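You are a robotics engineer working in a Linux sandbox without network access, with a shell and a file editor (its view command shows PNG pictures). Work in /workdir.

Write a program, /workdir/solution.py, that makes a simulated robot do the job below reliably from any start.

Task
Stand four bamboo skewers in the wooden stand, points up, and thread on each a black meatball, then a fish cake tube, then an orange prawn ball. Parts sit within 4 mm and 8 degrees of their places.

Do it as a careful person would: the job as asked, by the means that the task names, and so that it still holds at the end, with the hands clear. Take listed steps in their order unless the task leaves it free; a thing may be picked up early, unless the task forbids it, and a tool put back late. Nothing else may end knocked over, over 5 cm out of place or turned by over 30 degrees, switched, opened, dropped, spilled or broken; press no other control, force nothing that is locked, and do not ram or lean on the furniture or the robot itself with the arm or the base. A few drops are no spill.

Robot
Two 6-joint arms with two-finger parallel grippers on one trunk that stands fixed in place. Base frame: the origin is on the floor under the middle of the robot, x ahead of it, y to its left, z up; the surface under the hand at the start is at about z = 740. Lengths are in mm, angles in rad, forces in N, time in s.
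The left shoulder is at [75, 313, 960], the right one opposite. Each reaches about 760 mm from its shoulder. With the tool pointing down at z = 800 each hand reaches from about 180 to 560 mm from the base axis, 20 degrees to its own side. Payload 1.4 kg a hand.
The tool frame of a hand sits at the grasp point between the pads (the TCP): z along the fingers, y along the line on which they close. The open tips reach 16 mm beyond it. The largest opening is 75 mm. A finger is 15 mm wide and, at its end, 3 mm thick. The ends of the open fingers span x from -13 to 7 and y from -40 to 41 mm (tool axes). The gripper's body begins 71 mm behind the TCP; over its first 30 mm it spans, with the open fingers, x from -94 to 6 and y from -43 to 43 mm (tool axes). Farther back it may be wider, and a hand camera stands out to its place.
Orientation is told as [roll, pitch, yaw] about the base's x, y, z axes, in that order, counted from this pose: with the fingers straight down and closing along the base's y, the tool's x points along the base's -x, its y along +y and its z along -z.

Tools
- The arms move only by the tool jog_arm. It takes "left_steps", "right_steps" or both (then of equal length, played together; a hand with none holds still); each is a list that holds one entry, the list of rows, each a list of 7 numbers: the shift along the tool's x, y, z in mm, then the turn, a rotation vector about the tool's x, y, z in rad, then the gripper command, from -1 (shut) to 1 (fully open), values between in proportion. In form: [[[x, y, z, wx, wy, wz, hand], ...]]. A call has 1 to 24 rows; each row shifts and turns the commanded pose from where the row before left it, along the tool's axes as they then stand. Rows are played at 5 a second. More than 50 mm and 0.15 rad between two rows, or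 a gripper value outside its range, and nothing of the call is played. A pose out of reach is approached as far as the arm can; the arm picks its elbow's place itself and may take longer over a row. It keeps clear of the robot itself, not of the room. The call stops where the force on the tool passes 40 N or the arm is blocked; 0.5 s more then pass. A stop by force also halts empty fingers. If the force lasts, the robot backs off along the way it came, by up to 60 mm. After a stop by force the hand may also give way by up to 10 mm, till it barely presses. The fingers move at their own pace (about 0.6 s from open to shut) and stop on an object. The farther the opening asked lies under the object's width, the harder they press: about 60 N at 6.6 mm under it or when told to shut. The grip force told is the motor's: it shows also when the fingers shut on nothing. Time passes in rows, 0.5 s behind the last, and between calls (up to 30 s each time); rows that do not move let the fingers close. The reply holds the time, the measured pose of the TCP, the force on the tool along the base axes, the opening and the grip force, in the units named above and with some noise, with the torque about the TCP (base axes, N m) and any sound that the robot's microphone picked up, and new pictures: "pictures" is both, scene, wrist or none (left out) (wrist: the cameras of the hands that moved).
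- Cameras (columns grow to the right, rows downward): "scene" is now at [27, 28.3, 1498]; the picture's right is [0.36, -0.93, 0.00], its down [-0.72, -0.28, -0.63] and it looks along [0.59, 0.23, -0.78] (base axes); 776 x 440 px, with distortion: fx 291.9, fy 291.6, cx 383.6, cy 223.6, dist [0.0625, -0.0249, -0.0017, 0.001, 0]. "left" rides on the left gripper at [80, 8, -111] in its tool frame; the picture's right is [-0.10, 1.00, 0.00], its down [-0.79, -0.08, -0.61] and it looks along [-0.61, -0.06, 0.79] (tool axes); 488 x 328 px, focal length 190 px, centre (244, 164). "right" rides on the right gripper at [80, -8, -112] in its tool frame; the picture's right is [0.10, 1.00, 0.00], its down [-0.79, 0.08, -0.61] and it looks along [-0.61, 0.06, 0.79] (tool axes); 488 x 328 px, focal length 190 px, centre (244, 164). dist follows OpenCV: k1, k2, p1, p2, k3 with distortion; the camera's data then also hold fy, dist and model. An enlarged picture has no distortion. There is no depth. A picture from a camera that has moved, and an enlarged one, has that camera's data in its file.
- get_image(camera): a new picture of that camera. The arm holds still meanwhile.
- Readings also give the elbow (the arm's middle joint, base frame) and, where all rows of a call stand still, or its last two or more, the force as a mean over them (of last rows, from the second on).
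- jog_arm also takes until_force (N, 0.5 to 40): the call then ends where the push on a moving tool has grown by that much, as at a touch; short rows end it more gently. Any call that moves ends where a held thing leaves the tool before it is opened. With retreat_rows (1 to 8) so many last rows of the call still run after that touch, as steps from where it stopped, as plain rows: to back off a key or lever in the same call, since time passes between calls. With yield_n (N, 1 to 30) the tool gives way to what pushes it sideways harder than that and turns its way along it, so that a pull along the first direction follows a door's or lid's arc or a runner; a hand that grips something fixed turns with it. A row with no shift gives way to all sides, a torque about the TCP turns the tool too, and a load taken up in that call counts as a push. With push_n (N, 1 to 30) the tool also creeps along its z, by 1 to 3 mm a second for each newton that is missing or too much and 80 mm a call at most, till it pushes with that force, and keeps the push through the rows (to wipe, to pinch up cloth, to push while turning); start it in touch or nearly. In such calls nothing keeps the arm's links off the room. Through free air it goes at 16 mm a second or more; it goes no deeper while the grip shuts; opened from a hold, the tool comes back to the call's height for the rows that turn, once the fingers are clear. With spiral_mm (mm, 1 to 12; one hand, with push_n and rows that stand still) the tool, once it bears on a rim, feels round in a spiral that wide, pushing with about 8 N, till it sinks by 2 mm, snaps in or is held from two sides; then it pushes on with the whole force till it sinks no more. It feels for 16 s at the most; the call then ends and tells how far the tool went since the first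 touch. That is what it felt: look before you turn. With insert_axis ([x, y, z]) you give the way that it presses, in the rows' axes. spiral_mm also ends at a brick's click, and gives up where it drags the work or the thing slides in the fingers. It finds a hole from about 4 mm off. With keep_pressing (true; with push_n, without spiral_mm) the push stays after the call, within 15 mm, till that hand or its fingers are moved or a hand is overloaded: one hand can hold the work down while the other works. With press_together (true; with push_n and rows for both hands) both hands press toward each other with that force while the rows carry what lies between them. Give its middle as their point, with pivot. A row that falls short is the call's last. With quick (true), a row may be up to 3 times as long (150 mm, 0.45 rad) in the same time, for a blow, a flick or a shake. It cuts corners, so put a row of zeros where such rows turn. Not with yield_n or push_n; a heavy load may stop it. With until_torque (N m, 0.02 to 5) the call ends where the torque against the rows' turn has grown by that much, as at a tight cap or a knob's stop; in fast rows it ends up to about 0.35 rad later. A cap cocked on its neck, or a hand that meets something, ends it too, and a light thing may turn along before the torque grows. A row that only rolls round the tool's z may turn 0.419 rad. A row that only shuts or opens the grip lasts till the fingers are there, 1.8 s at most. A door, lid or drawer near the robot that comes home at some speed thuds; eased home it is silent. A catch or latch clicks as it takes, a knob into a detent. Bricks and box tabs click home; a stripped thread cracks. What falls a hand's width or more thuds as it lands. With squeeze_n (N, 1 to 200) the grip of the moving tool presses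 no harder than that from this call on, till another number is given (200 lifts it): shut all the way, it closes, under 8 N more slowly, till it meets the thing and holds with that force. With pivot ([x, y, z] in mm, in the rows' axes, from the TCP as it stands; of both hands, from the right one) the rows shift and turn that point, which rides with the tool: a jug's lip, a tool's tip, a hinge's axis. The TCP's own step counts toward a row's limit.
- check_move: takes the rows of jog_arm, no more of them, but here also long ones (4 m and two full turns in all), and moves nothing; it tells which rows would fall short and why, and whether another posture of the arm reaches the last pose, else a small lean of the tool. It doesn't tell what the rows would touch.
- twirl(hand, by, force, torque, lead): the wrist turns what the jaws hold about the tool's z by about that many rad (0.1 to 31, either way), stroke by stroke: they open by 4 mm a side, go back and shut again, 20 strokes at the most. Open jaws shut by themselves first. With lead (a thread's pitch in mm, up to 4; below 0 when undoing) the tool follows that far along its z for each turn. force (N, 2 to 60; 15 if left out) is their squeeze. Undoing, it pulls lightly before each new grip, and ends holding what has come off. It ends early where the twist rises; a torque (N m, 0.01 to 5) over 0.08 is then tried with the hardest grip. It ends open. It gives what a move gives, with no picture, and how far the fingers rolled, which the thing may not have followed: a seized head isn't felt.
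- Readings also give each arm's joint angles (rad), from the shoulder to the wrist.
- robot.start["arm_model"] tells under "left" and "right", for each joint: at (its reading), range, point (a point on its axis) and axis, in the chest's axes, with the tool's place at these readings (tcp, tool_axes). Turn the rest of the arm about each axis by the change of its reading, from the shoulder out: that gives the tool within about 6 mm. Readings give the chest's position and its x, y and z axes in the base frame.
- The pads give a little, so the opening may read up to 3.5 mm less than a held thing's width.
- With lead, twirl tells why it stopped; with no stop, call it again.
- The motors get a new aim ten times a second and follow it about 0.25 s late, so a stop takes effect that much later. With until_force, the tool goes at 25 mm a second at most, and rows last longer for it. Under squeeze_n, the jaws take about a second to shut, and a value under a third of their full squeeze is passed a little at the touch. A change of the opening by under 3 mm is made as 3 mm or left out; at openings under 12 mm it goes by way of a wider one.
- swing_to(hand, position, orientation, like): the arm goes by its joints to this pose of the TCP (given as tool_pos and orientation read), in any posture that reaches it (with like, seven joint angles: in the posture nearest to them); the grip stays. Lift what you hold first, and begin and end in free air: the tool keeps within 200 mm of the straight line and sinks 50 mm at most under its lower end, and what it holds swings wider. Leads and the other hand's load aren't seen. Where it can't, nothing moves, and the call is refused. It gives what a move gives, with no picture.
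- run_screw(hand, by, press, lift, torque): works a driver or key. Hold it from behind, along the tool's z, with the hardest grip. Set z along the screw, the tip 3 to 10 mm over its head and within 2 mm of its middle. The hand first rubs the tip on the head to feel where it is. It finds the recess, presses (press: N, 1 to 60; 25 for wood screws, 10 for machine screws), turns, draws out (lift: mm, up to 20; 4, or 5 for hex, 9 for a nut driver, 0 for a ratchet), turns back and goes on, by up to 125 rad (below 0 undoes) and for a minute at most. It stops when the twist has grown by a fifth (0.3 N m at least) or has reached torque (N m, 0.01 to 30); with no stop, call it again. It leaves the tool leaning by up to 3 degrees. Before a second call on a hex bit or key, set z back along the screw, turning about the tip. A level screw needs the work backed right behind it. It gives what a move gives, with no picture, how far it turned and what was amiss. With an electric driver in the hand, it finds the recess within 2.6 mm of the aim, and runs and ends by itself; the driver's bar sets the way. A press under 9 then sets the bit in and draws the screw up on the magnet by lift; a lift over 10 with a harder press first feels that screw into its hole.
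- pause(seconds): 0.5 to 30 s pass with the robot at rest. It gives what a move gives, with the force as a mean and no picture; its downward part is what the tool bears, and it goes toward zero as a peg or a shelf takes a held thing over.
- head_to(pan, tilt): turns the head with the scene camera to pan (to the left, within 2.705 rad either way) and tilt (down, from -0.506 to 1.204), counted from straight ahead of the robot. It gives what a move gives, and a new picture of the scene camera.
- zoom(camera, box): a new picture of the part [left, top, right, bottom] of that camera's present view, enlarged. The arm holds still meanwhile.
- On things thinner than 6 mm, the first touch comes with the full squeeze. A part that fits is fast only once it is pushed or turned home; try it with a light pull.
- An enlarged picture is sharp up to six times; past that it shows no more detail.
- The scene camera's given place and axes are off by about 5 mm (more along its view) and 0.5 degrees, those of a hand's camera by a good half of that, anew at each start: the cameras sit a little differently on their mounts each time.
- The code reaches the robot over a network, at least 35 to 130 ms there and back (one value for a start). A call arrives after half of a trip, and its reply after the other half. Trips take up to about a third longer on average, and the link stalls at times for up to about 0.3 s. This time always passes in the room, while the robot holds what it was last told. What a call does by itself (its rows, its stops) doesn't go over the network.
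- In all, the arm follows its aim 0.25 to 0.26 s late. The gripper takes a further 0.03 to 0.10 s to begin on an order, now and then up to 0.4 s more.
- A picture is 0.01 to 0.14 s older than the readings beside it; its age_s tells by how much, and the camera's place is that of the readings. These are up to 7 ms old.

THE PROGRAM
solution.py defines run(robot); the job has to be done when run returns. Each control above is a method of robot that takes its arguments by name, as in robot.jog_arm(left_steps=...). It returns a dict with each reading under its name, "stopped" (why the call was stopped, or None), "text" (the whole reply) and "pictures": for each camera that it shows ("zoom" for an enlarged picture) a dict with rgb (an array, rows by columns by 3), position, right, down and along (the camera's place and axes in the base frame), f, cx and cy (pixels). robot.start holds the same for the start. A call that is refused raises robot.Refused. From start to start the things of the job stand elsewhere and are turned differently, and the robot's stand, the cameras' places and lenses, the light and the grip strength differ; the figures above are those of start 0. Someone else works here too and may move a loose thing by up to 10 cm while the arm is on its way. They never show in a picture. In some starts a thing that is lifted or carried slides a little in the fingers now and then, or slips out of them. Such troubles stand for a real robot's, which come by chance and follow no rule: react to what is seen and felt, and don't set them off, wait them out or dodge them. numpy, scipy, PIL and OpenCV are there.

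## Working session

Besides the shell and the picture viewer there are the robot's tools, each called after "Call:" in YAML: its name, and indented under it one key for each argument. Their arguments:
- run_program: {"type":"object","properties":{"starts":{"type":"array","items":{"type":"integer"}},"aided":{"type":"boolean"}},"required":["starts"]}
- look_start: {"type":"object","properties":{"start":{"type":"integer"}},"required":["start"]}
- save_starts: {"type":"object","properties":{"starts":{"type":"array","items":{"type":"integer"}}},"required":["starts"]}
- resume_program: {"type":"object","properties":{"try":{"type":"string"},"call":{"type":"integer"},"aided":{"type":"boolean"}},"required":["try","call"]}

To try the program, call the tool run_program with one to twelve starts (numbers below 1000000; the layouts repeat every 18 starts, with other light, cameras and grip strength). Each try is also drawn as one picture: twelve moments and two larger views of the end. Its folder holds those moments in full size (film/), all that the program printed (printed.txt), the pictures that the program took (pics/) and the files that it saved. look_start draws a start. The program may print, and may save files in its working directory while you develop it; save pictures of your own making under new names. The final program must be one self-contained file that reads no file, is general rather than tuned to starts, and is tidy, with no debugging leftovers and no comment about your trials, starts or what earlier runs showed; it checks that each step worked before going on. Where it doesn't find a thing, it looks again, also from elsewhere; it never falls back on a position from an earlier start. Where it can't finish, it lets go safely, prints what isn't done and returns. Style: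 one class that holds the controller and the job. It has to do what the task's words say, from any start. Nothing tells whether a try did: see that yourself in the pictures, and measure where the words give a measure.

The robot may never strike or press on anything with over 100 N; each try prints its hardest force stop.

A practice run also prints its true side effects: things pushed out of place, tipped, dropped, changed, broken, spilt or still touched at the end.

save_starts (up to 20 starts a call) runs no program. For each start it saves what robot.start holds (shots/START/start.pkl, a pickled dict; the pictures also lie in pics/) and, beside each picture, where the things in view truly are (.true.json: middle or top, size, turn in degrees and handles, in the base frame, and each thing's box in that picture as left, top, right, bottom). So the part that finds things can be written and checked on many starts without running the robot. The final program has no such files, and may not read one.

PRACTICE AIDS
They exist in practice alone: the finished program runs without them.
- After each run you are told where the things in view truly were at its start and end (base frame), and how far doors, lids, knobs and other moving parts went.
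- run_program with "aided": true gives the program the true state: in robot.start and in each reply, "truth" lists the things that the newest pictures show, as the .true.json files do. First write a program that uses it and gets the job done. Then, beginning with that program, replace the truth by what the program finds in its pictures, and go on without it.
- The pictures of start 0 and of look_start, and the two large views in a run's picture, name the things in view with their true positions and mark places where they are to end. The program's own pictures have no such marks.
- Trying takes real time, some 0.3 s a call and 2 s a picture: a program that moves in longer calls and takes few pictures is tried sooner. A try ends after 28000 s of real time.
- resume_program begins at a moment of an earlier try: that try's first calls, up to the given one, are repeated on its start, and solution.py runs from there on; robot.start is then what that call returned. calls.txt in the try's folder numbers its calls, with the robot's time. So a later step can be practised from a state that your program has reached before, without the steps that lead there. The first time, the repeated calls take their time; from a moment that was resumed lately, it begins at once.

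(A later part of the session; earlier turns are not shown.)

```bash
cd /workdir && cat src/20_arm.py src/25_plan.py
```

```text
class SkewerJob:
    """The controller and the job. A step that doesn't work raises RuntimeError."""

    # ------------------------------------------------------------------ arms and their errors

    def __init__(self, robot):
        self.robot = robot
        self.reply = robot.start
        self.troubles = (RuntimeError, ValueError, IndexError, cv2.error, robot.Refused)
        self.random = np.random.default_rng(0)
        self.arms = [self.describe_arm("left", 1), self.describe_arm("right", -1)]
        self.left, self.right = self.arms
        self.stand = self.holder = self.board = self.scene_fix = None
        self.parts, self.skewers, self.doubted, self.clutter = [], [], [], np.zeros((0, 4))
        self.busy, self.surveyed = self.right, False

    def describe_arm(self, name, side):
        start = self.robot.start
        model = start["arm_model"][name]
        chest = pose(start["chest position"], np.transpose(start["chest axes"]))
        arm = Record(name=name, side=side, at=np.array(model["at"])[JOINTS], range=np.array(model["range"])[JOINTS],
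                     points=carry(chest, np.array(model["point"])[JOINTS]),
                     axes=unit(np.array(model["axis"])[JOINTS] @ chest[:3, :3].T),
                     home=chest @ pose(model["tcp"], turn(turn_vector(np.transpose(model["tool_axes"])))))
        arm.twists = np.zeros((6, 4, 4))
        arm.twists[:, :3, :3] = np.cross(np.eye(3), arm.axes[:, None])
        arm.twists[:, :3, 3] = np.cross(arm.points, arm.axes)
        arm.q, arm.play = arm.at.copy(), np.zeros(6)
        arm.errors, arm.covariance = ERROR_MEAN.copy(), np.diag(ERROR_SPREAD ** 2)
        arm.lag = np.outer([-1, 1], JOINT_LAG)
        arm.read = arm.command = self.read_pose(arm, start)
        arm.mount = inverse(arm.read) @ self.view_of(start["pictures"][name]).pose
        arm.tool_fix, arm.grip, arm.width, arm.load = np.eye(4), 1.0, FULL_OPENING, None
        arm.calibrated, arm.watch, arm.way_out, arm.aim, arm.shunned = False, None, None, None, []
        arm.finger_views = []
        arm.aside = pose([250, 470 * side, 1000], tool_axes(28 * DEG * side, 0))
        return arm

    @staticmethod
    def read_pose(arm, reply):
        axes = Rotation.from_euler("xyz", reply[arm.name + "_orientation"]).as_matrix() @ TOOL_DOWN
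        return pose(reply[arm.name + "_tool_pos"], axes)

    @staticmethod
    def chain(arm, q):
        """The tool's pose and the joints' points and axes, for one or many sets of joint angles."""
        angle = (q - arm.at)[..., None, None]
        steps = np.eye(4) + np.sin(angle) * arm.twists + (1 - np.cos(angle)) * (arm.twists @ arm.twists)
        frames = [steps[..., 0, :, :]]
        for joint in range(1, 6):
            frames.append(frames[-1] @ steps[..., joint, :, :])
        frames = np.stack(frames, -3)
        points = (frames[..., :3, :3] @ arm.points[..., None])[..., 0] + frames[..., :3, 3]
        return frames[..., 5, :, :] @ arm.home, points, (frames[..., :3, :3] @ arm.axes[..., None])[..., 0]

    @staticmethod
    def jacobian(point, points, axes):
        return np.swapaxes(np.concatenate([np.cross(axes, point[..., None, :] - points), axes], -1), -1, -2)

    def solve(self, arm, targets, q=None):
        """Joint angles for tool poses, and how far (rad) they stay from a limit or a straight elbow."""
        targets = np.asarray(targets)
        if q is None:
            q = np.tile([0.0, 0.7, 1.3, 0.3, np.pi / 2, 0.0], targets.shape[:-2] + (1,))
            q[..., 0] = bearing(carry(targets, WRIST) - arm.points[0]) * np.sign(arm.axes[0, 2])
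        weights = np.array([1, 1, 1, 200, 200, 200.0])
        for _ in range(25):
            tool, points, axes = self.chain(arm, q)
            error = difference(targets, tool) * weights
            if np.abs(error).max() < 0.02:
                break
            slope = self.jacobian(tool[..., :3, 3], points, axes) * weights[:, None]
            across = np.swapaxes(slope, -1, -2)
            step = np.linalg.solve(across @ slope + 20 * np.eye(6), across @ error[..., None])[..., 0]
            q = q + step * np.minimum(1, 0.4 / np.maximum(np.abs(step).max(-1, keepdims=True), 1e-9))
            q[..., 2] = np.maximum(q[..., 2], STRAIGHT_ELBOW + 0.03)
        margin = np.minimum(q - arm.range[:, 0], arm.range[:, 1] - q).min(-1)
        margin = np.minimum(margin, (q[..., 2] - STRAIGHT_ELBOW) / 2)
        return q, np.where(np.abs(error).max(-1) < 0.5, margin, -1.0)

    def bend(self, arm, q, play, errors):
        """What takes the read pose of the camera at these joint angles to its true pose."""
        offset, sag, slack, base, local, mount = errors.reshape(6, 6)
        tool, points, axes = self.chain(arm, q)
        hand = carry(tool, [-40, 0, -85])[..., None, :]
        masses = np.concatenate([(points[..., 1:3, :] + points[..., 2:4, :]) / 2, points[..., 4:, :], hand], -2)
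        borne = np.triu(np.ones((6, 5)), -1) * LINK_WEIGHTS
        levers = borne @ masses - borne.sum(1)[:, None] * points
        torque = np.sum(axes * np.cross(levers, -UP), -1) / 1000
        bent = self.chain(arm, q + offset + sag * torque + slack * play)[0]
        shoulder = pose(arm.points[0])
        bent = nudged(nudged(shoulder, base) @ inverse(shoulder) @ bent, local)
        return bent @ arm.mount @ nudged(np.eye(4), mount) @ inverse(tool @ arm.mount)

    def tool(self, arm):
        """The true pose of the tool, as well as it is known."""
        return self.bend(arm, arm.q, arm.play, arm.errors) @ arm.read @ arm.tool_fix

    def joints_for(self, arm, target, q=None):
        """The joint readings at which the tool truly has the target pose, and their margin."""
        q, margin = self.solve(arm, target, q)
        for _ in range(2):
            fix = self.bend(arm, q, np.clip(arm.play + (q - arm.q) / PLAY_WIDTH, -1, 1), arm.errors)
            q, margin = self.solve(arm, inverse(fix) @ target @ inverse(arm.tool_fix), q)
        return q, margin

    def take_readings(self, reply):
        self.reply = reply
        for arm in self.arms:
            arm.width = reply[arm.name + "_gripper_width"]
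            self.follow(arm, self.read_pose(arm, reply), np.array(reply[arm.name + "_joint angles"])[JOINTS])
            self.carry_load(arm)

    def carry_load(self, arm):
        if arm.load is not None:
            arm.load.pose = self.tool(arm) @ arm.hold

    def follow(self, arm, read, seed):
        """Take a new read pose; the part of the error that is local fades with the way gone."""
        q = self.solve(arm, read, seed)[0]
        step = difference(read, arm.read)
        keep = np.exp(-(np.linalg.norm(step[:3]) + 200 * np.linalg.norm(step[3:])) / 120)
        fade = np.ones(36)
        fade[LOCAL] = keep
        arm.errors = arm.errors * fade
        arm.covariance = arm.covariance * np.outer(fade, fade) + np.diag((1 - fade ** 2) * ERROR_SPREAD ** 2)
        arm.play = np.clip(arm.play + (q - arm.q) / PLAY_WIDTH, -1, 1)
        arm.q, arm.read = q, read

    # ------------------------------------------------------------------ motion

    def play_rows(self, arm, commands, rest=0, **options):
        """Send the arm through commanded poses. Returns whether it ran to the end."""
        poses, last = [], arm.command
        for command in commands:
            step = difference(command, last)
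            count = int(max(np.linalg.norm(step[:3]) / 45, np.linalg.norm(step[3:]) / 0.14)) + 1
            poses += [nudged(last, step * k / count) for k in range(1, count + 1)]
            last = command
        poses += [last] * rest
        for first in range(0, len(poses), 24):
            rows = []
            for command in poses[first:first + 24]:
                step = inverse(arm.command) @ command
                rows.append([*np.round(step[:3, 3], 4).tolist(), *np.round(turn_vector(step[:3, :3]), 6).tolist(), arm.grip])
                arm.command = command
            self.take_readings(self.robot.jog_arm(**{arm.name + "_steps": [rows]}, **options))
            if self.reply["stopped"]:
                arm.command = arm.read
                return False
            if "out of reach" in self.reply["text"] or np.linalg.norm(arm.read[:3, 3] - arm.command[:3, 3]) > 45:
                self.stay(arm)
                return False
        return True

    def stay(self, arm):
        """Make the place where an arm is its commanded one."""
        position, orientation, like = (self.reply[arm.name + key] for key in ("_tool_pos", "_orientation", "_joint angles"))
        arm.command = arm.read
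        self.take_readings(self.robot.swing_to(hand=arm.name, position=position, orientation=orientation, like=like))

    def drive(self, arm, path):
        """Move through joint angles, commanding each joint ahead by what its friction costs."""
        lead = self.solve(arm, arm.command, arm.q)[0] - arm.q
        last, commands, sense = arm.q, [], np.zeros(6)
        for q in path:
            moving = np.abs(q - last) > 0.0007
            sense = np.where(moving, np.sign(q - last), sense)
            wanted = np.where(sense > 0, arm.lag[1], np.where(sense < 0, arm.lag[0], lead))
            if not commands and np.abs(wanted - lead).max() > 0.008:
                commands.append(last + lead + 0.75 * (wanted - lead))
            last = np.where(moving, q, last)
            commands.append(last + wanted)
        commands = np.clip(commands, arm.range[:, 0] + 0.01, arm.range[:, 1] - 0.01)
        commands[:, 2] = np.maximum(commands[:, 2], STRAIGHT_ELBOW + 0.05)
        offset = arm.command @ inverse(self.chain(arm, arm.q + lead)[0])
        done = self.play_rows(arm, list(offset @ self.chain(arm, commands)[0]), 1)
        if done:
            for joint in np.flatnonzero(sense):
                side = int(sense[joint] > 0)
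                surplus = commands[-1, joint] - arm.q[joint] - arm.lag[side, joint]
                arm.lag[side, joint] += 0.35 * np.clip(surplus, -0.012, 0.012)
        return done

    def move(self, arm, path):
        """Drive along a path, and go on where it is told that the load is gone while the fingers still feel it."""
        for _ in range(3):
            if self.drive(arm, path):
                return
            if "left the tool" not in (self.reply["stopped"] or "") or not self.feels_load(arm):
                break
            path = path[np.linalg.norm(path - arm.q, axis=1).argmin():]
        raise RuntimeError(f"the {arm.name} arm didn't get through ({self.reply['stopped'] or 'it fell short'})")

    def glide(self, arm, target, step=12.0):
        """Move the tool straight to a true pose, step mm a row."""
        arm.aim, path = target, between(self.tool(arm), target, step)
        q, margin = self.joints_for(arm, path, np.tile(arm.q, (len(path), 1)))
        if margin.min() < 0.005:
            raise RuntimeError(f"the {arm.name} hand can't reach {np.round(target[:3, 3])}")
        self.move(arm, q)

    def joint_motions(self, arm, point):
        """How a point of the tool moves with each joint, in columns."""
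        return self.jacobian(carry(arm.read, point), *self.chain(arm, arm.q)[1:])[:3]

    def settle(self, arm, point, goal, allowed, way=UP, tries=9):
        """Bring a point of the tool to the goal, within so many mm ahead, sideways and up along the way.

        As few and as light joints as possible make the steps, since the heavy ones stick and slip.
        Returns whether it got there.
        """
        for attempt in range(tries + 1):
            tool = self.tool(arm)
            side = unit(tool[:3, 1] * [1, 1, 0])
            frame = inverse(np.transpose([np.cross(side, UP), side, way / way[2]]) * allowed)
            error = frame @ (goal - carry(tool, point))
            if np.abs(error).max() <= 1 or attempt == tries:
                return np.abs(error).max() <= 1
            slope = frame @ self.joint_motions(arm, point)
            for joints in ([3], [4], [3, 4], [1], [1, 3, 4], [2, 3, 4], [0, 1, 2, 3]):
                step = np.zeros(6)
                step[joints] = np.linalg.lstsq(slope[:, joints], error, rcond=None)[0]
                if np.abs(error - slope @ step).max() < 0.6 and np.abs(step).max() < 0.025:
                    break
            self.move(arm, [arm.q + step])

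    def enter(self, arm, point, goal, depth, allowed):
        """Lower a point of the tool through the goal by the shoulder alone, whose arc is true to a hair.

        Returns whether the point could be lined up for it.
        """
        arc = self.joint_motions(arm, point)[:, 1]
        self.settle(arm, point, goal + 11 * arc / arc[2], (2 * allowed, 2 * allowed, 3), arc, tries=2)
        if not self.settle(arm, point, goal + 6 * arc / arc[2], (allowed, allowed, 2), arc):
            return False
        for _ in range(3):
            way_left = carry(self.tool(arm), point)[2] - goal[2] + depth
            if way_left > 0.3 * depth:
                self.move(arm, arm.q - np.outer([0.5, 1], np.eye(6)[1] * min(way_left, depth + 7) / arc[2]))
        return True

    def set_opening(self, arm, opening, squeeze=FULL_SQUEEZE):
        arm.grip = float(np.clip(2 * opening / FULL_OPENING - 1, -1, 1))
        for _ in range(3):
            self.play_rows(arm, [], 1, squeeze_n=squeeze)
            if abs(arm.width - opening) < 1.5 or (arm.width > opening and self.feels_load(arm)):
                break

    def feels_load(self, arm):
        return self.reply[arm.name + "_finger_force"] > LEAST_HOLD and arm.width > 1.0

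    def grip(self, arm, kind, by_ends):
        """Close the fingers on a thing of this kind. Returns whether they feel it.

        Soft food is taken with the gripper's least stroke from just outside it. That stroke is made
        in full when less is asked, so the fingers end beyond their aim and press no further.
        """
        if kind is SKEWER:
            self.set_opening(arm, 0.0, SKEWER_SQUEEZE)
            return self.feels_load(arm)
        width = kind.grip + by_ends * 2 * (kind.half - kind.radius)
        for narrower in (0.0, 0.5, 1.0):
            self.set_opening(arm, width + LEAST_STROKE - narrower)
            self.set_opening(arm, arm.width - 0.7 * LEAST_STROKE)
            if self.feels_load(arm):
                return True
            self.set_opening(arm, kind.opening)
        return False

    # ------------------------------------------------------------------ finding a free way

    @staticmethod
    def hand_spheres(arm, opening):
        """Spheres that fill the fingers, the palm, the motor and the camera, in the tool frame."""
        rows = []
        for z in np.arange(14.3, -62, -4.5):
            front, back, thick = (np.interp(-z, -FINGER[:, 0], FINGER[:, k]) for k in (1, 2, 3))
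            xs = np.linspace(front + thick / 2, back - thick / 2, int((back - front) / max(4.5, thick / 2)) + 1)
            rows += [[x, side * (opening + thick) / 2, z, thick / 2] for x in xs for side in (-1, 1)]
            rows += [[front + 4, side * (opening / 2 + thick - 4), z, 4] for side in (-1, 1) if thick > 10]
        lens = carry(inverse(arm.tool_fix) @ arm.mount, [0, 0, -11])
        return np.vstack([rows, spheres(np.mgrid[-82:-4:6j, -32:32:5j, -78:-77].T, 16),
                          spheres(spaced(np.array([-45, 0, -90]), [-45, 0, -190], 20), 33),
                          spheres([-80, 0, -100], 18), spheres(spaced(np.array([-20, 0, -121]), lens, 7), 6),
                          spheres(lens, 16)])

    @staticmethod
    def thing_spheres(thing):
        """Spheres that fill a skewer or a piece of food, in its own frame."""
        if thing.kind is SKEWER:
            heights = np.arange(2, TIP[2], 4.0)
            return spheres(np.outer(heights, UP), np.where(heights < PADDLE[1, 2], 5.0, 2.3))
        if thing.kind is TUBE:
            return spheres(np.outer([-5.0, 0.0, 5.0], UP), TUBE.radius + 1)
        return spheres(np.zeros(3), thing.kind.radius)

    def placed_spheres(self, thing):
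        own = self.thing_spheres(thing)
        return spheres(carry(thing.pose, own[:, :3]), own[:, 3])

    def arm_spheres(self, arm, tools, q, opening, loaded=True):
        """Middles and radii of spheres that fill the hand, its load and the forearm at many poses."""
        hand = self.hand_spheres(arm, opening)
        if loaded and arm.load is not None:
            load = self.thing_spheres(arm.load)
            hand = np.vstack([hand, spheres(carry(arm.hold, load[:, :3]), load[:, 3])])
        joints = self.chain(arm, q)[1]
        links = [joints[:, a] + (joints[:, a + 1] - joints[:, a]) * share
                 for a, count in ((2, 10), (3, 3), (4, 2)) for share in np.arange(count) / count]
        middles = np.concatenate([carry(tools, hand[:, :3]), np.stack(links, 1)], 1)
        return middles, np.r_[hand[:, 3], np.full(len(links), 46.0)]

    def obstacles(self, arm, things, planning):
        """Spheres for these things, the clutter and the other arm, which in a plan is where it will watch from."""
        other = self.other(arm)
        tool = other.watch if planning else self.tool(other)
        middles, radii = self.arm_spheres(other, tool[None], self.solve(other, tool[None])[0], other.width)
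        return np.vstack([self.clutter, spheres(middles[0, ::-3], radii[::-3] + 20), *map(self.placed_spheres, things)])

    def other(self, arm):
        return self.right if arm is self.left else self.left

    def things(self, *but):
        """What stands on the table, without these."""
        left_out = [id(thing) for thing in (*but, self.left.load, self.right.load)]
        return [thing for thing in self.skewers + self.parts if id(thing) not in left_out]

    def room(self, middles, radii, obstacles, floor=0.0):
        """The least distance of an arm's spheres to anything, at each pose. They may come close to the floor level."""
        gaps = np.minimum(middles[..., 2] - TABLE_Z + 7 * (floor >= TABLE_Z), box_distance(TRUNK, middles))
        if self.stand is not None:
            for box, place in ((STAND, self.stand), (HOLDER, self.holder), (BOARD, self.board), (CARD, self.board)):
                gaps = np.minimum(gaps, box_distance(box, carry(inverse(place), middles.reshape(-1, 3))).reshape(gaps.shape)
                                  + 7 * (floor >= box[1, 2]))
        gaps = (gaps - radii).min(1)
        for index, points in enumerate(middles):
            near = obstacles[box_distance(np.array([points.min(0), points.max(0)]), obstacles[:, :3]) - obstacles[:, 3] < 80]
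            gaps[index] = (cdist(points, near[:, :3]) - radii[:, None] - near[:, 3]).min(initial=gaps[index])
        return gaps

    def detour(self, arm, start, end, attempt):
        """Poses to pass on the way: none, then ever higher and nearer to the shoulder, then by chance."""
        if attempt == 0:
            return []
        chance = attempt >= 12
        height = min(start[2, 3], end[2, 3]) + (self.random.uniform(40, 280) if chance else 25 * attempt)
        passes = []
        for end_pose in (start, end):
            out = (end_pose[:3, 3] - arm.points[0]) * [1, 1, 0]
            rise = max(height - end_pose[2, 3], 0)
            back = np.clip(np.linalg.norm(out) - 480, 0, 0.5 * rise) * unit(out)
            aside = self.random.normal(0, 0.3 * rise + 5, 3) * [1, 1, 0] - self.random.uniform() * back if chance else -back
            passes.append(shifted(end_pose, rise * UP + aside))
        if chance and attempt % 2:
            passes.insert(1, shifted(nudged(passes[0], difference(passes[1], passes[0]) / 2), self.random.normal(0, [70, 70, 25])))
        return passes

    def find_way(self, arm, target, keep):
        """Joint angles along a way to a true pose that keeps so many mm from all that is known, or None."""
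        start, obstacles = self.tool(arm), self.obstacles(arm, self.things(), planning=False)
        for attempt in range(60):
            stops = [start, *self.detour(arm, start, target, attempt), target]
            for step in (28.0, 7.0):
                legs = [between(a, b, step) for a, b in zip(stops, stops[1:]) if np.abs(a - b).max() > 1e-6]
                path = np.concatenate([start[None]] + legs)
                q, margin = self.joints_for(arm, path)
                in_reach = margin[-1] >= 0 and margin[1:].min() >= min(0.02, margin[0], margin[-1]) - 0.005
                bent = q[:, 2].min() >= min(BENT_ELBOW, q[0, 2], q[-1, 2]) - 0.02
                if not in_reach or not bent or np.abs(np.diff(q[:, [0, 4, 5]], axis=0)).max() > 0.02 * step:
                    break
                room = self.room(*self.arm_spheres(arm, path, q, arm.width), obstacles)
                ends = [room[k] - 1 + keep / 80 * np.linalg.norm(path[:, :3, 3] - path[k, :3, 3], axis=1) for k in (0, -1)]
                if np.any(room < np.minimum(keep, np.minimum(*ends))):
                    break
            else:
                rows = np.cumsum(1 / np.clip(room / 9, 1, 4)).astype(int)
                return q[np.r_[False, np.diff(rows[:-1]) > 0, True]]
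        return None

    def travel(self, arm, target):
        """Move to a true pose by a free way, slowly where it is narrow. An idle arm that is in the way moves aside."""
        if self.is_at(arm, target, 2):
            return
        arm.aim, other = target, self.other(arm)
        for keep in CLEARANCES:
            way = self.find_way(arm, target, keep)
            if way is not None:
                self.move(arm, way)
                return
            if arm is self.busy and not self.is_at(other, other.aside):
                self.travel(other, other.aside)
        raise RuntimeError(f"the {arm.name} arm finds no free way to {np.round(target[:3, 3])}")

    def rate(self, arm, visits, opening, things, floor=0.0):
        """How good each of many choices is in reach and room, or 0 where it can't be done.

        visits is a list of tool poses that a choice needs, each an array over the choices.
        """
        choices, visits = visits[0].shape[:-2], np.reshape(visits, (len(visits), -1, 4, 4))
        score = np.zeros(visits.shape[1])
        able = np.flatnonzero(np.all(np.linalg.norm(carry(visits, WRIST) - arm.points[1], axis=-1) < WRIST_REACH, 0))
        if len(able):
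            q, margin = self.joints_for(arm, visits[:, able].reshape(-1, 4, 4))
            margin = margin.reshape(len(visits), -1).min(0)
            q, able, margin = q.reshape(len(visits), -1, 6)[:, margin > 0.03], able[margin > 0.03], margin[margin > 0.03]
        if len(able):
            hand = self.arm_spheres(arm, visits[:, able].reshape(-1, 4, 4), q.reshape(-1, 6), opening, loaded=False)
            room = self.room(*hand, self.obstacles(arm, things, planning=True), floor).reshape(len(visits), -1).min(0)
            out = visits[0, able, :3, 3] - arm.points[0]
            handy = np.minimum(550 / np.linalg.norm(out, axis=1), 1) * np.minimum(1 + 45 * DEG + arm.side * bearing(out), 1)
            ease = np.minimum(2.5 * margin, 0.5) + 0.1 * (np.sin(q[0, :, 4]) + np.cos(q[0, :, 5]) - 1)
            score[able] = (np.minimum(room / 10, 1) + ease) * handy * (room > 2.5)
        for shunned in arm.shunned:
            score[pose_gap(visits, shunned).min(0) < 35] *= 0.6
        return score.reshape(choices)
```

```bash
cd /workdir && cat src/30_see.py src/40_things.py
```

```text
    # ------------------------------------------------------------------ pictures

    @staticmethod
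    def view_of(picture):
        axes = turn(turn_vector(np.transpose([picture["right"], picture["down"], picture["along"]])))
        return Record(rgb=np.asarray(picture["rgb"], np.float32), pose=pose(picture["position"], axes), f=picture["f"],
                      centre=np.array([picture["cx"], picture["cy"]], float), white=np.ones(3))

    def enlarge(self, camera, whole, middle, half_width):
        """An enlarged picture about a pixel of the camera's whole view."""
        size = np.array(whole.rgb.shape[1::-1], float)
        half = size * np.clip(half_width / size[0], 1 / 12, 0.5)
        middle = np.clip(middle, half, size - half)
        box = [int(round(v)) for v in (*(middle - half), *(middle + half))]
        return self.view_of(self.robot.zoom(camera=camera, box=box)["pictures"]["zoom"])

    def scene_view(self, point, half_width):
        """The scene camera's picture of so many mm to each side of a point."""
        whole = with_pose(self.scene, self.scene.pose @ self.scene_fix)
        distance = np.linalg.norm(point - whole.pose[:3, 3])
        view = self.enlarge("scene", whole, project(whole, point), whole.f * half_width / distance)
        view.pose = view.pose @ self.scene_fix
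        view.white, view.arms = self.scene.white, self.arms_in_sight(view)
        return view

    def as_hand_view(self, arm, view):
        view.read = arm.read @ arm.mount
        view.pose = self.bend(arm, arm.q, arm.play, arm.errors) @ view.read
        view.arms = self.arms_in_sight(view)
        return view

    def arms_in_sight(self, view):
        """Spheres for what the arms now cover of a view."""
        found = []
        for arm in self.arms:
            middles, radii = self.arm_spheres(arm, self.tool(arm)[None], arm.q[None], arm.width, loaded=False)
            found.append(spheres(middles[0], radii + (1.0 if arm.calibrated else 5.0)))
        found = np.vstack(found)
        return found[np.linalg.norm(found[:, :3] - view.pose[:3, 3], axis=1) > found[:, 3] + 8]

    def covered(self, view, points, but=None):
        """Which points the arms, the skewers or the food hide in a view."""
        balls = [view.arms] + [self.placed_spheres(thing) for thing in self.skewers + self.parts if thing is not but]
        return hidden_by_spheres(np.vstack(balls), view.pose[:3, 3], points)

    def look(self, arm):
        """Take the hand camera's whole picture and learn from it where the hand is."""
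        self.play_rows(arm, [], 1, pictures="wrist")
        arm.whole = self.as_hand_view(arm, self.view_of(self.reply["pictures"][arm.name]))
        return self.locate_hand(arm, arm.whole)

    def look_closely(self, arm, point, half_width):
        """The hand camera's picture of so many mm to each side of a point."""
        whole = with_pose(arm.whole, self.tool(arm) @ inverse(arm.tool_fix) @ arm.mount)
        depth = (point - whole.pose[:3, 3]) @ whole.pose[:3, 2]
        view = self.enlarge(arm.name, whole, project(whole, point), whole.f * half_width / depth)
        view.white = arm.whole.white
        return self.as_hand_view(arm, view)

    def fixture_edges(self, view, step=4.0):
        """Edge points of stand, holder and board that the view shows, with normals to the brighter side."""
        eye, groups = view.pose[:3, 3], []
        stand = box_outline(STAND, carry(inverse(self.stand), eye), step)
        holder = box_outline(HOLDER, carry(inverse(self.holder), eye), step)
        board_eye = carry(inverse(self.board), eye)
        sides = [2] + [1] * int(board_eye[1] > BOARD[0, 1] + 40) + [3] * int(board_eye[1] < BOARD[1, 1] - 40)
        for body, place, outline, sign in ((0, self.stand, stand, 1), (0, self.stand, rim_outline(LABEL, range(4), step), -1),
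                                           (1, self.holder, holder, 1), (2, self.board, rim_outline(BOARD, sides, 2 * step), -1)):
            points = carry(place, outline[0])
            pixels, normals = picture_normals(view, points, outline[1] @ place[:3, :3].T, outline[2] @ place[:3, :3].T)
            seen = in_picture(view, pixels, 3) & ((points - eye) @ view.pose[:3, 2] > 20)
            grown = np.array([[-3.0], [3.0]])
            if body > 0:
                seen &= ~hidden_by_box(STAND + grown, self.stand, eye, points)
            if body > 1:
                seen &= ~hidden_by_box(HOLDER + grown, self.holder, eye, points)
            seen &= ~self.covered(view, points)
            groups.append((points[seen], pixels[seen], sign * normals[seen], np.full(seen.sum(), body)))
        return [np.concatenate(column) for column in zip(*groups)]

    def match_fixtures(self, view, reach):
        """Fixture edge points, where the picture shows them, normals, bodies, and the share found."""
        points, pixels, normals, bodies = self.fixture_edges(view)
        light = view.rgb[..., 1:].mean(-1)
        light = blurred((light / max(np.median(light), 1.0)) ** 1.5, 0.7)
        found, height = find_steps(light, pixels, normals, reach)
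        good = height > 0.035
        return points[good], found[good], normals[good], bodies[good], len(points)

    def rough_hand_pose(self, view, spread):
        """Search for the camera pose that lays the stand and holder on their colours."""
        red, yellow = hues(blurred(view.rgb, 1.0) / view.white)
        free = blurred(view.rgb[..., 0], 1.0) > 0.3 * np.percentile(view.rgb[..., 0], 80)
        brown = blurred(np.where((red > 0.08) & (yellow > 0.04), 1.0, -1.0 * free), 1.5)
        green = blurred(np.where(red < -0.1, 1.0, -1.0 * free), 1.5)
        top = np.mgrid[-41:42:8, -112:113:8, 788:789].reshape(3, -1).T
        around = box_outline(STAND + [[-4], [4]], carry(inverse(self.stand), view.pose[:3, 3]), 6)[0]
        marks = [(brown, 1.0, carry(self.stand, top[box_distance(LABEL, top) > 3])),
                 (brown, -1.0, carry(self.stand, around)),
                 (brown, -0.3, carry(self.stand, spaced(np.array([-34, -48, 788]), [-34, 48, 788], 6))),
                 (green, 0.4, carry(self.holder, np.mgrid[-12:13:8, -76:77:8, 780:781].reshape(3, -1).T))]

        def score(step):
            moved, total = with_pose(view, nudged(view.pose, step)), -0.004 * np.sum(np.linalg.solve(spread, step) ** 2)
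            for image, weight, points in marks:
                pixels = project(moved, points)
                total += weight * np.mean(sample(image, pixels) * in_picture(view, pixels))
            return total

        mean, covariance = np.zeros(6), spread @ spread.T
        for _ in range(14):
            steps = self.random.multivariate_normal(mean, covariance, 120)
            best = steps[np.argsort([-score(step) for step in steps])[:18]]
            covariance = 0.7 * (best - mean).T @ (best - mean) / len(best) + 0.3 * covariance
            mean = best.mean(0)
        return mean

    def locate_hand(self, arm, view):
        """Match the fixtures in a hand picture and update the arm's errors. Returns whether it matched."""
        prior = view.pose
        slope = np.stack([difference(self.bend(arm, arm.q, arm.play, arm.errors + 0.01 * step) @ view.read, prior)
                          for step in np.diag(ERROR_SPREAD)], 1) / (0.01 * ERROR_SPREAD)
        expected = slope @ arm.covariance @ slope.T + np.diag([0.1, 0.1, 0.1, 0.0004, 0.0004, 0.0004]) ** 2
        spread = np.linalg.cholesky(expected)
        doubt = view.f * np.sqrt(np.trace(expected[3:, 3:]) + np.trace(expected[:3, :3]) / 250 ** 2)
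        view.white = self.white_of(view)
        step = self.rough_hand_pose(view, spread) if doubt > 4 else np.zeros(6)
        for reach in (5, 3, 2, 1.5) if doubt > 1.2 else (3, 2, 1.5):
            points, found, normals, _, total = self.match_fixtures(with_pose(view, nudged(prior, step)), reach)
            if len(points) < 30:
                return False
            noise = 0.2 * np.sqrt(max(len(points) / 40, 1))

            def errors(x, start=step):
                return np.sum((project(with_pose(view, nudged(prior, start + x)), points) - found) * normals, -1) / noise

            scale = reach / 5 / noise
            step = step + robust_fit(errors, 3 * spread, scale)[0]
        near = np.abs(errors(0, step)) * noise < 0.6
        points, found, normals = points[near], found[near], normals[near]
        if len(points) < max(30, 0.45 * total):
            return False
        step, left = robust_fit(lambda x: errors(x, 0), spread, 1e3)
        if step @ np.linalg.solve(expected, step) > 60:
            return False
        gain = arm.covariance @ slope.T @ np.linalg.inv(expected)
        arm.errors = arm.errors + gain @ step
        arm.covariance = arm.covariance - gain @ (expected - left) @ gain.T
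        view.pose = self.bend(arm, arm.q, arm.play, arm.errors) @ view.read
        self.carry_load(arm)
        return True

    @staticmethod
    def find_fingertips(arm, views):
        """Where the hand truly sits before its camera, or None. Only the fingers are dark in all the views."""
        own = with_pose(views[0], arm.mount)
        light = blurred(np.max([view.rgb[..., 1] for view in views], 0), 0.7)
        tips = (FINGERTIP + [0, arm.width / 2, 0]) * [[1, -1, 1], [1, 1, 1]]
        ray = rays(own, np.stack(np.indices(light.shape)[::-1], -1) + 0.5)
        on_back = arm.mount[:3, 3] + ray * (FINGERTIP[0] - arm.mount[0, 3]) / ray[..., :1]
        found = []
        for tip in tips:
            near = (np.abs(on_back - tip) < [1, 14, 22]).all(-1)
            dark, bright = np.percentile(light[near], [3, 70])
            labels = cv2.connectedComponents((near & (light < (dark + bright) / 2)).astype(np.uint8))[1]
            counts = np.bincount(labels[near & (on_back[..., 2] < tip[2] - 18)], minlength=2)
            finger = labels == 1 + counts[1:].argmax()
            end = finger & (on_back[..., 2] > on_back[finger, 2].max(initial=0) - 3)
            if bright < 2 * dark or not end.any() or not 1.5 < np.ptp(on_back[end, 1]) < 5:
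                return None
            found.append(np.argwhere(end).mean(0)[::-1] + 0.5)
        base = pose(FINGERTIP * [1, 0, 1])

        def errors(x):
            return (project(own, carry(nudged(base, x) @ inverse(base), tips)) - found).ravel() / 0.3

        step = robust_fit(errors, np.diag(MOUNT_SPREAD), 1e3)[0]
        return nudged(base, step) @ inverse(base) if np.abs(step / MOUNT_SPREAD).max() < 4 else None

    @staticmethod
    def white_of(view):
        """The colour cast of a picture, from its brighter and nearly grey pixels."""
        pixels = blurred(view.rgb, 1.5)[::3, ::3].reshape(-1, 3)
        red, yellow = hues(pixels)
        grey = pixels[(np.abs(red) < 0.09) & (np.abs(yellow) < 0.13) & (pixels[:, 1] > np.percentile(pixels[:, 1], 50))]
        colour = np.median((grey + 1) / (grey[:, 1:2] + 1), 0) if len(grey) else np.ones(3)
        return colour

    # ------------------------------------------------------------------ the fixtures

    def find_block(self, view, mask, box):
        """The flat pose of the patch in the mask that best has this box's size, or None."""
        mask = cv2.morphologyEx(mask.astype(np.uint8), cv2.MORPH_OPEN, np.ones((3, 3)))
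        size, best = box[1] - box[0], None
        for contour in cv2.findContours(mask, cv2.RETR_EXTERNAL, cv2.CHAIN_APPROX_NONE)[0]:
            pixels = contour[:, 0] + 0.5
            if len(pixels) < 30 or rays(view, pixels)[:, 2].max() > -0.3:
                continue
            ground = at_height(view, pixels, box[:, 2].mean())
            middle, sides, angle = cv2.minAreaRect(ground[:, :2].astype(np.float32))
            yaw = angle * DEG + (np.pi / 2 if sides[0] > sides[1] else 0)
            sight = np.r_[middle, box[:, 2].mean()] - view.pose[:3, 3]
            depth = size[0] + size[2] * abs(sight[0] / sight[2])
            misfit = abs(max(sides) / size[1] - 1) + abs(min(sides) / depth - 1)
            if misfit < 0.5 and (best is None or misfit < best[0]):
                best = misfit, flat_pose(*middle, (yaw + np.pi / 2) % np.pi - np.pi / 2)

    def fit_fixtures(self, views, reaches, camera_spread):
        """Fit the scene camera's pose and the places of stand, holder and board; returns the share that matched."""
        spread = np.diag(np.r_[camera_spread, [20, 20, 0.1] * 3])
        for reach in reaches:
            matches = [self.match_fixtures(view, reach) for view in views]
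            places = [self.stand, self.holder, self.board]
            total = difference(self.scene_fix, np.eye(4))

            def moved(x):
                return [nudged(place, np.r_[x[k:k + 2], 0, 0, 0, x[k + 2]]) for place, k in zip(places, (6, 9, 12))]

            def errors(x):
                changes = np.array([new @ inverse(old) for new, old in zip(moved(x), places)])
                rows = []
                for view, (points, found, normals, bodies, _) in zip(views, matches):
                    points = (changes[bodies, :3, :3] @ points[..., None])[..., 0] + changes[bodies, :3, 3]
                    seen = project(with_pose(view, view.pose @ nudged(np.eye(4), x[:6])), points)
                    rows.append(np.sum((seen - found) * normals, -1) / 0.8)
                return np.r_[np.concatenate(rows), np.repeat((total + x[:6]) / SCENE_SPREAD / 5, 25)]

            x = robust_fit(errors, spread, reach / 4)[0]
            self.stand, self.holder, self.board = moved(x)
            self.scene_fix = self.scene_fix @ nudged(np.eye(4), x[:6])
            for view in views:
                view.pose = view.pose @ nudged(np.eye(4), x[:6])
        bodies = np.concatenate([match[3] for match in matches])
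        near = np.abs(errors(x)[:len(bodies)]) < 1
        return near.sum() / sum(match[4] for match in matches) * (near[bodies == 0].sum() > 80)

    def fit_closely(self, wide, camera_spread):
        close = [self.scene_view(carry(place, [0, 0, 790]), 170) for place in (self.stand, self.holder)]
        return self.fit_fixtures([wide, *close], (5, 3, 2, 2), camera_spread) > 0.6

    def find_blocks(self, wide, camera_spread):
        """Find the brown stand and the green holder anew. Returns whether they matched."""
        red, yellow = hues(blurred(wide.rgb, 1.0) / wide.white)
        stand = self.find_block(wide, (red > 0.08) & (yellow > 0.04), STAND)
        holder = self.find_block(wide, red < -0.1, HOLDER)
        if stand is None or holder is None:
            return False
        self.stand, self.holder = stand, holder
        for reaches in ((8, 6, 4, 2), (8, 4, 2)):
            self.board = self.holder @ pose(BOARD_FROM_HOLDER)
            self.fit_fixtures([wide], reaches, camera_spread)
        return self.fit_closely(wide, camera_spread)

    def find_fixtures(self):
        """Find the stand, the holder and the board; the first time, learn the scene camera's pose from them."""
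        if self.stand is not None:
            wide, fixed = self.scene_view(carry(self.board, [-50, 0, BOARD_Z]), 600), np.zeros(6)
            if self.fit_closely(wide, fixed) or self.find_blocks(wide, fixed):
                return
        for pan, tilt in ((0.0, 0.95), (0.3, 0.9), (-0.3, 0.9), (0.0, 0.7)):
            self.scene = self.view_of(self.robot.head_to(pan=pan, tilt=tilt)["pictures"]["scene"])
            self.scene_fix = np.eye(4)
            wide = self.scene_view(at_height(self.scene, self.scene.centre, BOARD_Z), 600)
            wide.white = self.scene.white = self.white_of(wide)
            if self.find_blocks(wide, SCENE_SPREAD):
                return
        raise RuntimeError("the stand and the skewer holder were not found")
    # ------------------------------------------------------------------ skewers and food in pictures

    def outline(self, view, thing, place):
        """The points of a thing's outline that a view shows if it is at that place, and outward vectors."""
        eye = view.pose[:3, 3]
        pieces = [carry(place, revolved(thing.kind.body))]
        if thing.kind is SKEWER:
            pieces.append(carry(place, corners(PADDLE)))
        for arm in self.arms:
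            if arm.load is thing and thing.kind is not SKEWER:
                side = self.tool(arm)[:3, 1]
                squash = np.clip(1 - (arm.width + 0.5) / (2 * thing.kind.radius), 0, 0.3)
                pieces[0] = pieces[0] - squash * np.outer((pieces[0] - place[:3, 3]) @ side, side)
        rims = [silhouette(piece, eye, 1.5) for piece in pieces]
        facing = place[:3, 2] @ unit(eye - place[:3, 3])
        if thing.kind is TUBE and abs(facing) > 0.5:
            points, outward = silhouette(carry(place, revolved([(TUBE_BORE, np.sign(facing) * TUBE.half)])), eye, 1.0)
            rims.append((points, -outward))
        points, outward = (np.vstack(column) for column in zip(*rims))
        seen = in_picture(view, project(view, points), 4) & ~self.covered(view, points + 0.5 * outward, thing)
        for box, where in ((STAND, self.stand), (HOLDER, self.holder)):
            seen &= ~hidden_by_box(box + [[0], [1]], where, eye, points)
        return points[seen], outward[seen]

    @staticmethod
    def edge_profiles(view, kind, points, outward, offsets):
        """How much it looks like the rim of this kind of thing, at offsets (mm) outward of the points."""
        pixel = np.linalg.norm(points - view.pose[:3, 3], axis=1).mean() / view.f
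        image = blurred(view.rgb / view.white, 1.0)
        half = max(0.2, 1.2 * pixel)

        def colours(shift):
            return sample(image, project(view, points[:, None] + outward[:, None] * (offsets + shift)[:, None]))

        inner, outer = colours(-half), colours(half)
        change = (outer - inner) / ((outer + inner).mean(-1, keepdims=True) + 40)
        grey = change.mean(-1, keepdims=True)
        strength = np.linalg.norm(np.concatenate([grey, 2 * (change - grey)], -1), axis=-1)
        if kind is MEATBALL:
            strength = strength * np.where(grey[..., 0] > 0, 1, 0.3)
        elif kind is TUBE:
            strength = strength + 4 * np.clip(change[..., 2] - change[..., 0], 0, 0.02)
        return strength * likeness(colours(-half - 0.5), kind)

    def search_outline(self, profiles, slope, reach):
        """The parameters (in standard deviations) that lay most outline points on a rim."""
        best, radius = np.zeros(slope.shape[1]), 1.3
        while True:
            width = max(radius * np.linalg.norm(slope, axis=1).mean() / 5, 0.15)
            wide = maximum_filter1d(profiles / (profiles + 0.06), 2 * int(width / PROFILE_STEP) + 1, axis=1)
            tries = best + radius * self.random.normal(size=(2000, len(best))) * self.random.uniform(0.3, 1, (2000, 1))
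            index = np.clip((tries @ slope.T + reach) / PROFILE_STEP + 0.5, 0, wide.shape[1] - 1).astype(int)
            score = wide[np.arange(len(slope)), index].mean(1) - 0.006 * np.sum(tries ** 2, 1)
            best, radius = tries[np.argsort(-score)[:5]].mean(0), 0.45 * radius
            if width <= 0.15:
                return best

    def fit_thing(self, thing, views, spread, pivot=(0, 0, 0)):
        """Fit a thing's outline in the views; returns its pose and the share of the outline that matched.

        The columns of spread are the likely shifts and turns about the pivot, a point of the thing.
        """
        about = thing.pose @ pose(pivot)
        z = np.zeros(spread.shape[1])
        for stage in range(3):
            place = nudged(about, spread @ z) @ pose(np.negative(pivot))
            outlines = [(view, *self.outline(view, thing, place)) for view in views]
            outlines = [outline for outline in outlines if len(outline[1]) >= 6]
            if not outlines:
                return thing.pose, 0.0
            points, outward = (np.vstack([outline[k] for outline in outlines]) for k in (1, 2))
            slope = np.c_[outward, np.cross(points - carry(place, pivot), outward)] @ spread
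            reach = 1.0 + (3 * np.linalg.norm(slope, axis=1).max() if stage == 0 else 0)
            offsets = np.arange(-reach, reach, PROFILE_STEP)
            profiles = np.vstack([self.edge_profiles(outline[0], thing.kind, *outline[1:], offsets) for outline in outlines])
            if stage == 0:
                z = self.search_outline(profiles, slope, reach)
                continue
            found, height = peak(profiles, offsets, 0.4)
            good = height > 0.02
            owner = np.concatenate([np.full(len(outline[1]), k) for k, outline in enumerate(outlines)])
            growth = np.eye(len(outlines))[owner] * (0.1 if thing.kind is SKEWER else 0.4)
            rows, aim = np.c_[slope, growth][good], (found + slope @ z)[good]
            x = np.r_[z, np.zeros(len(outlines))]
            for _ in range(5):
                weight = 1 / (1 + ((rows @ x - aim) / 0.3) ** 2) / 0.7 ** 2
                x = np.linalg.solve(rows.T @ (rows * weight[:, None]) + np.eye(len(x)), rows.T @ (weight * aim))
            z = x[:len(z)]
        pixel = np.array([np.linalg.norm(view.pose[:3, 3] - place[:3, 3]) / view.f for view, _, _ in outlines])
        share = np.sum(np.abs(rows @ x - aim) < 0.3 + 0.8 * pixel[owner[good]]) / len(points)
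        return nudged(about, spread @ z) @ pose(np.negative(pivot)), share
```

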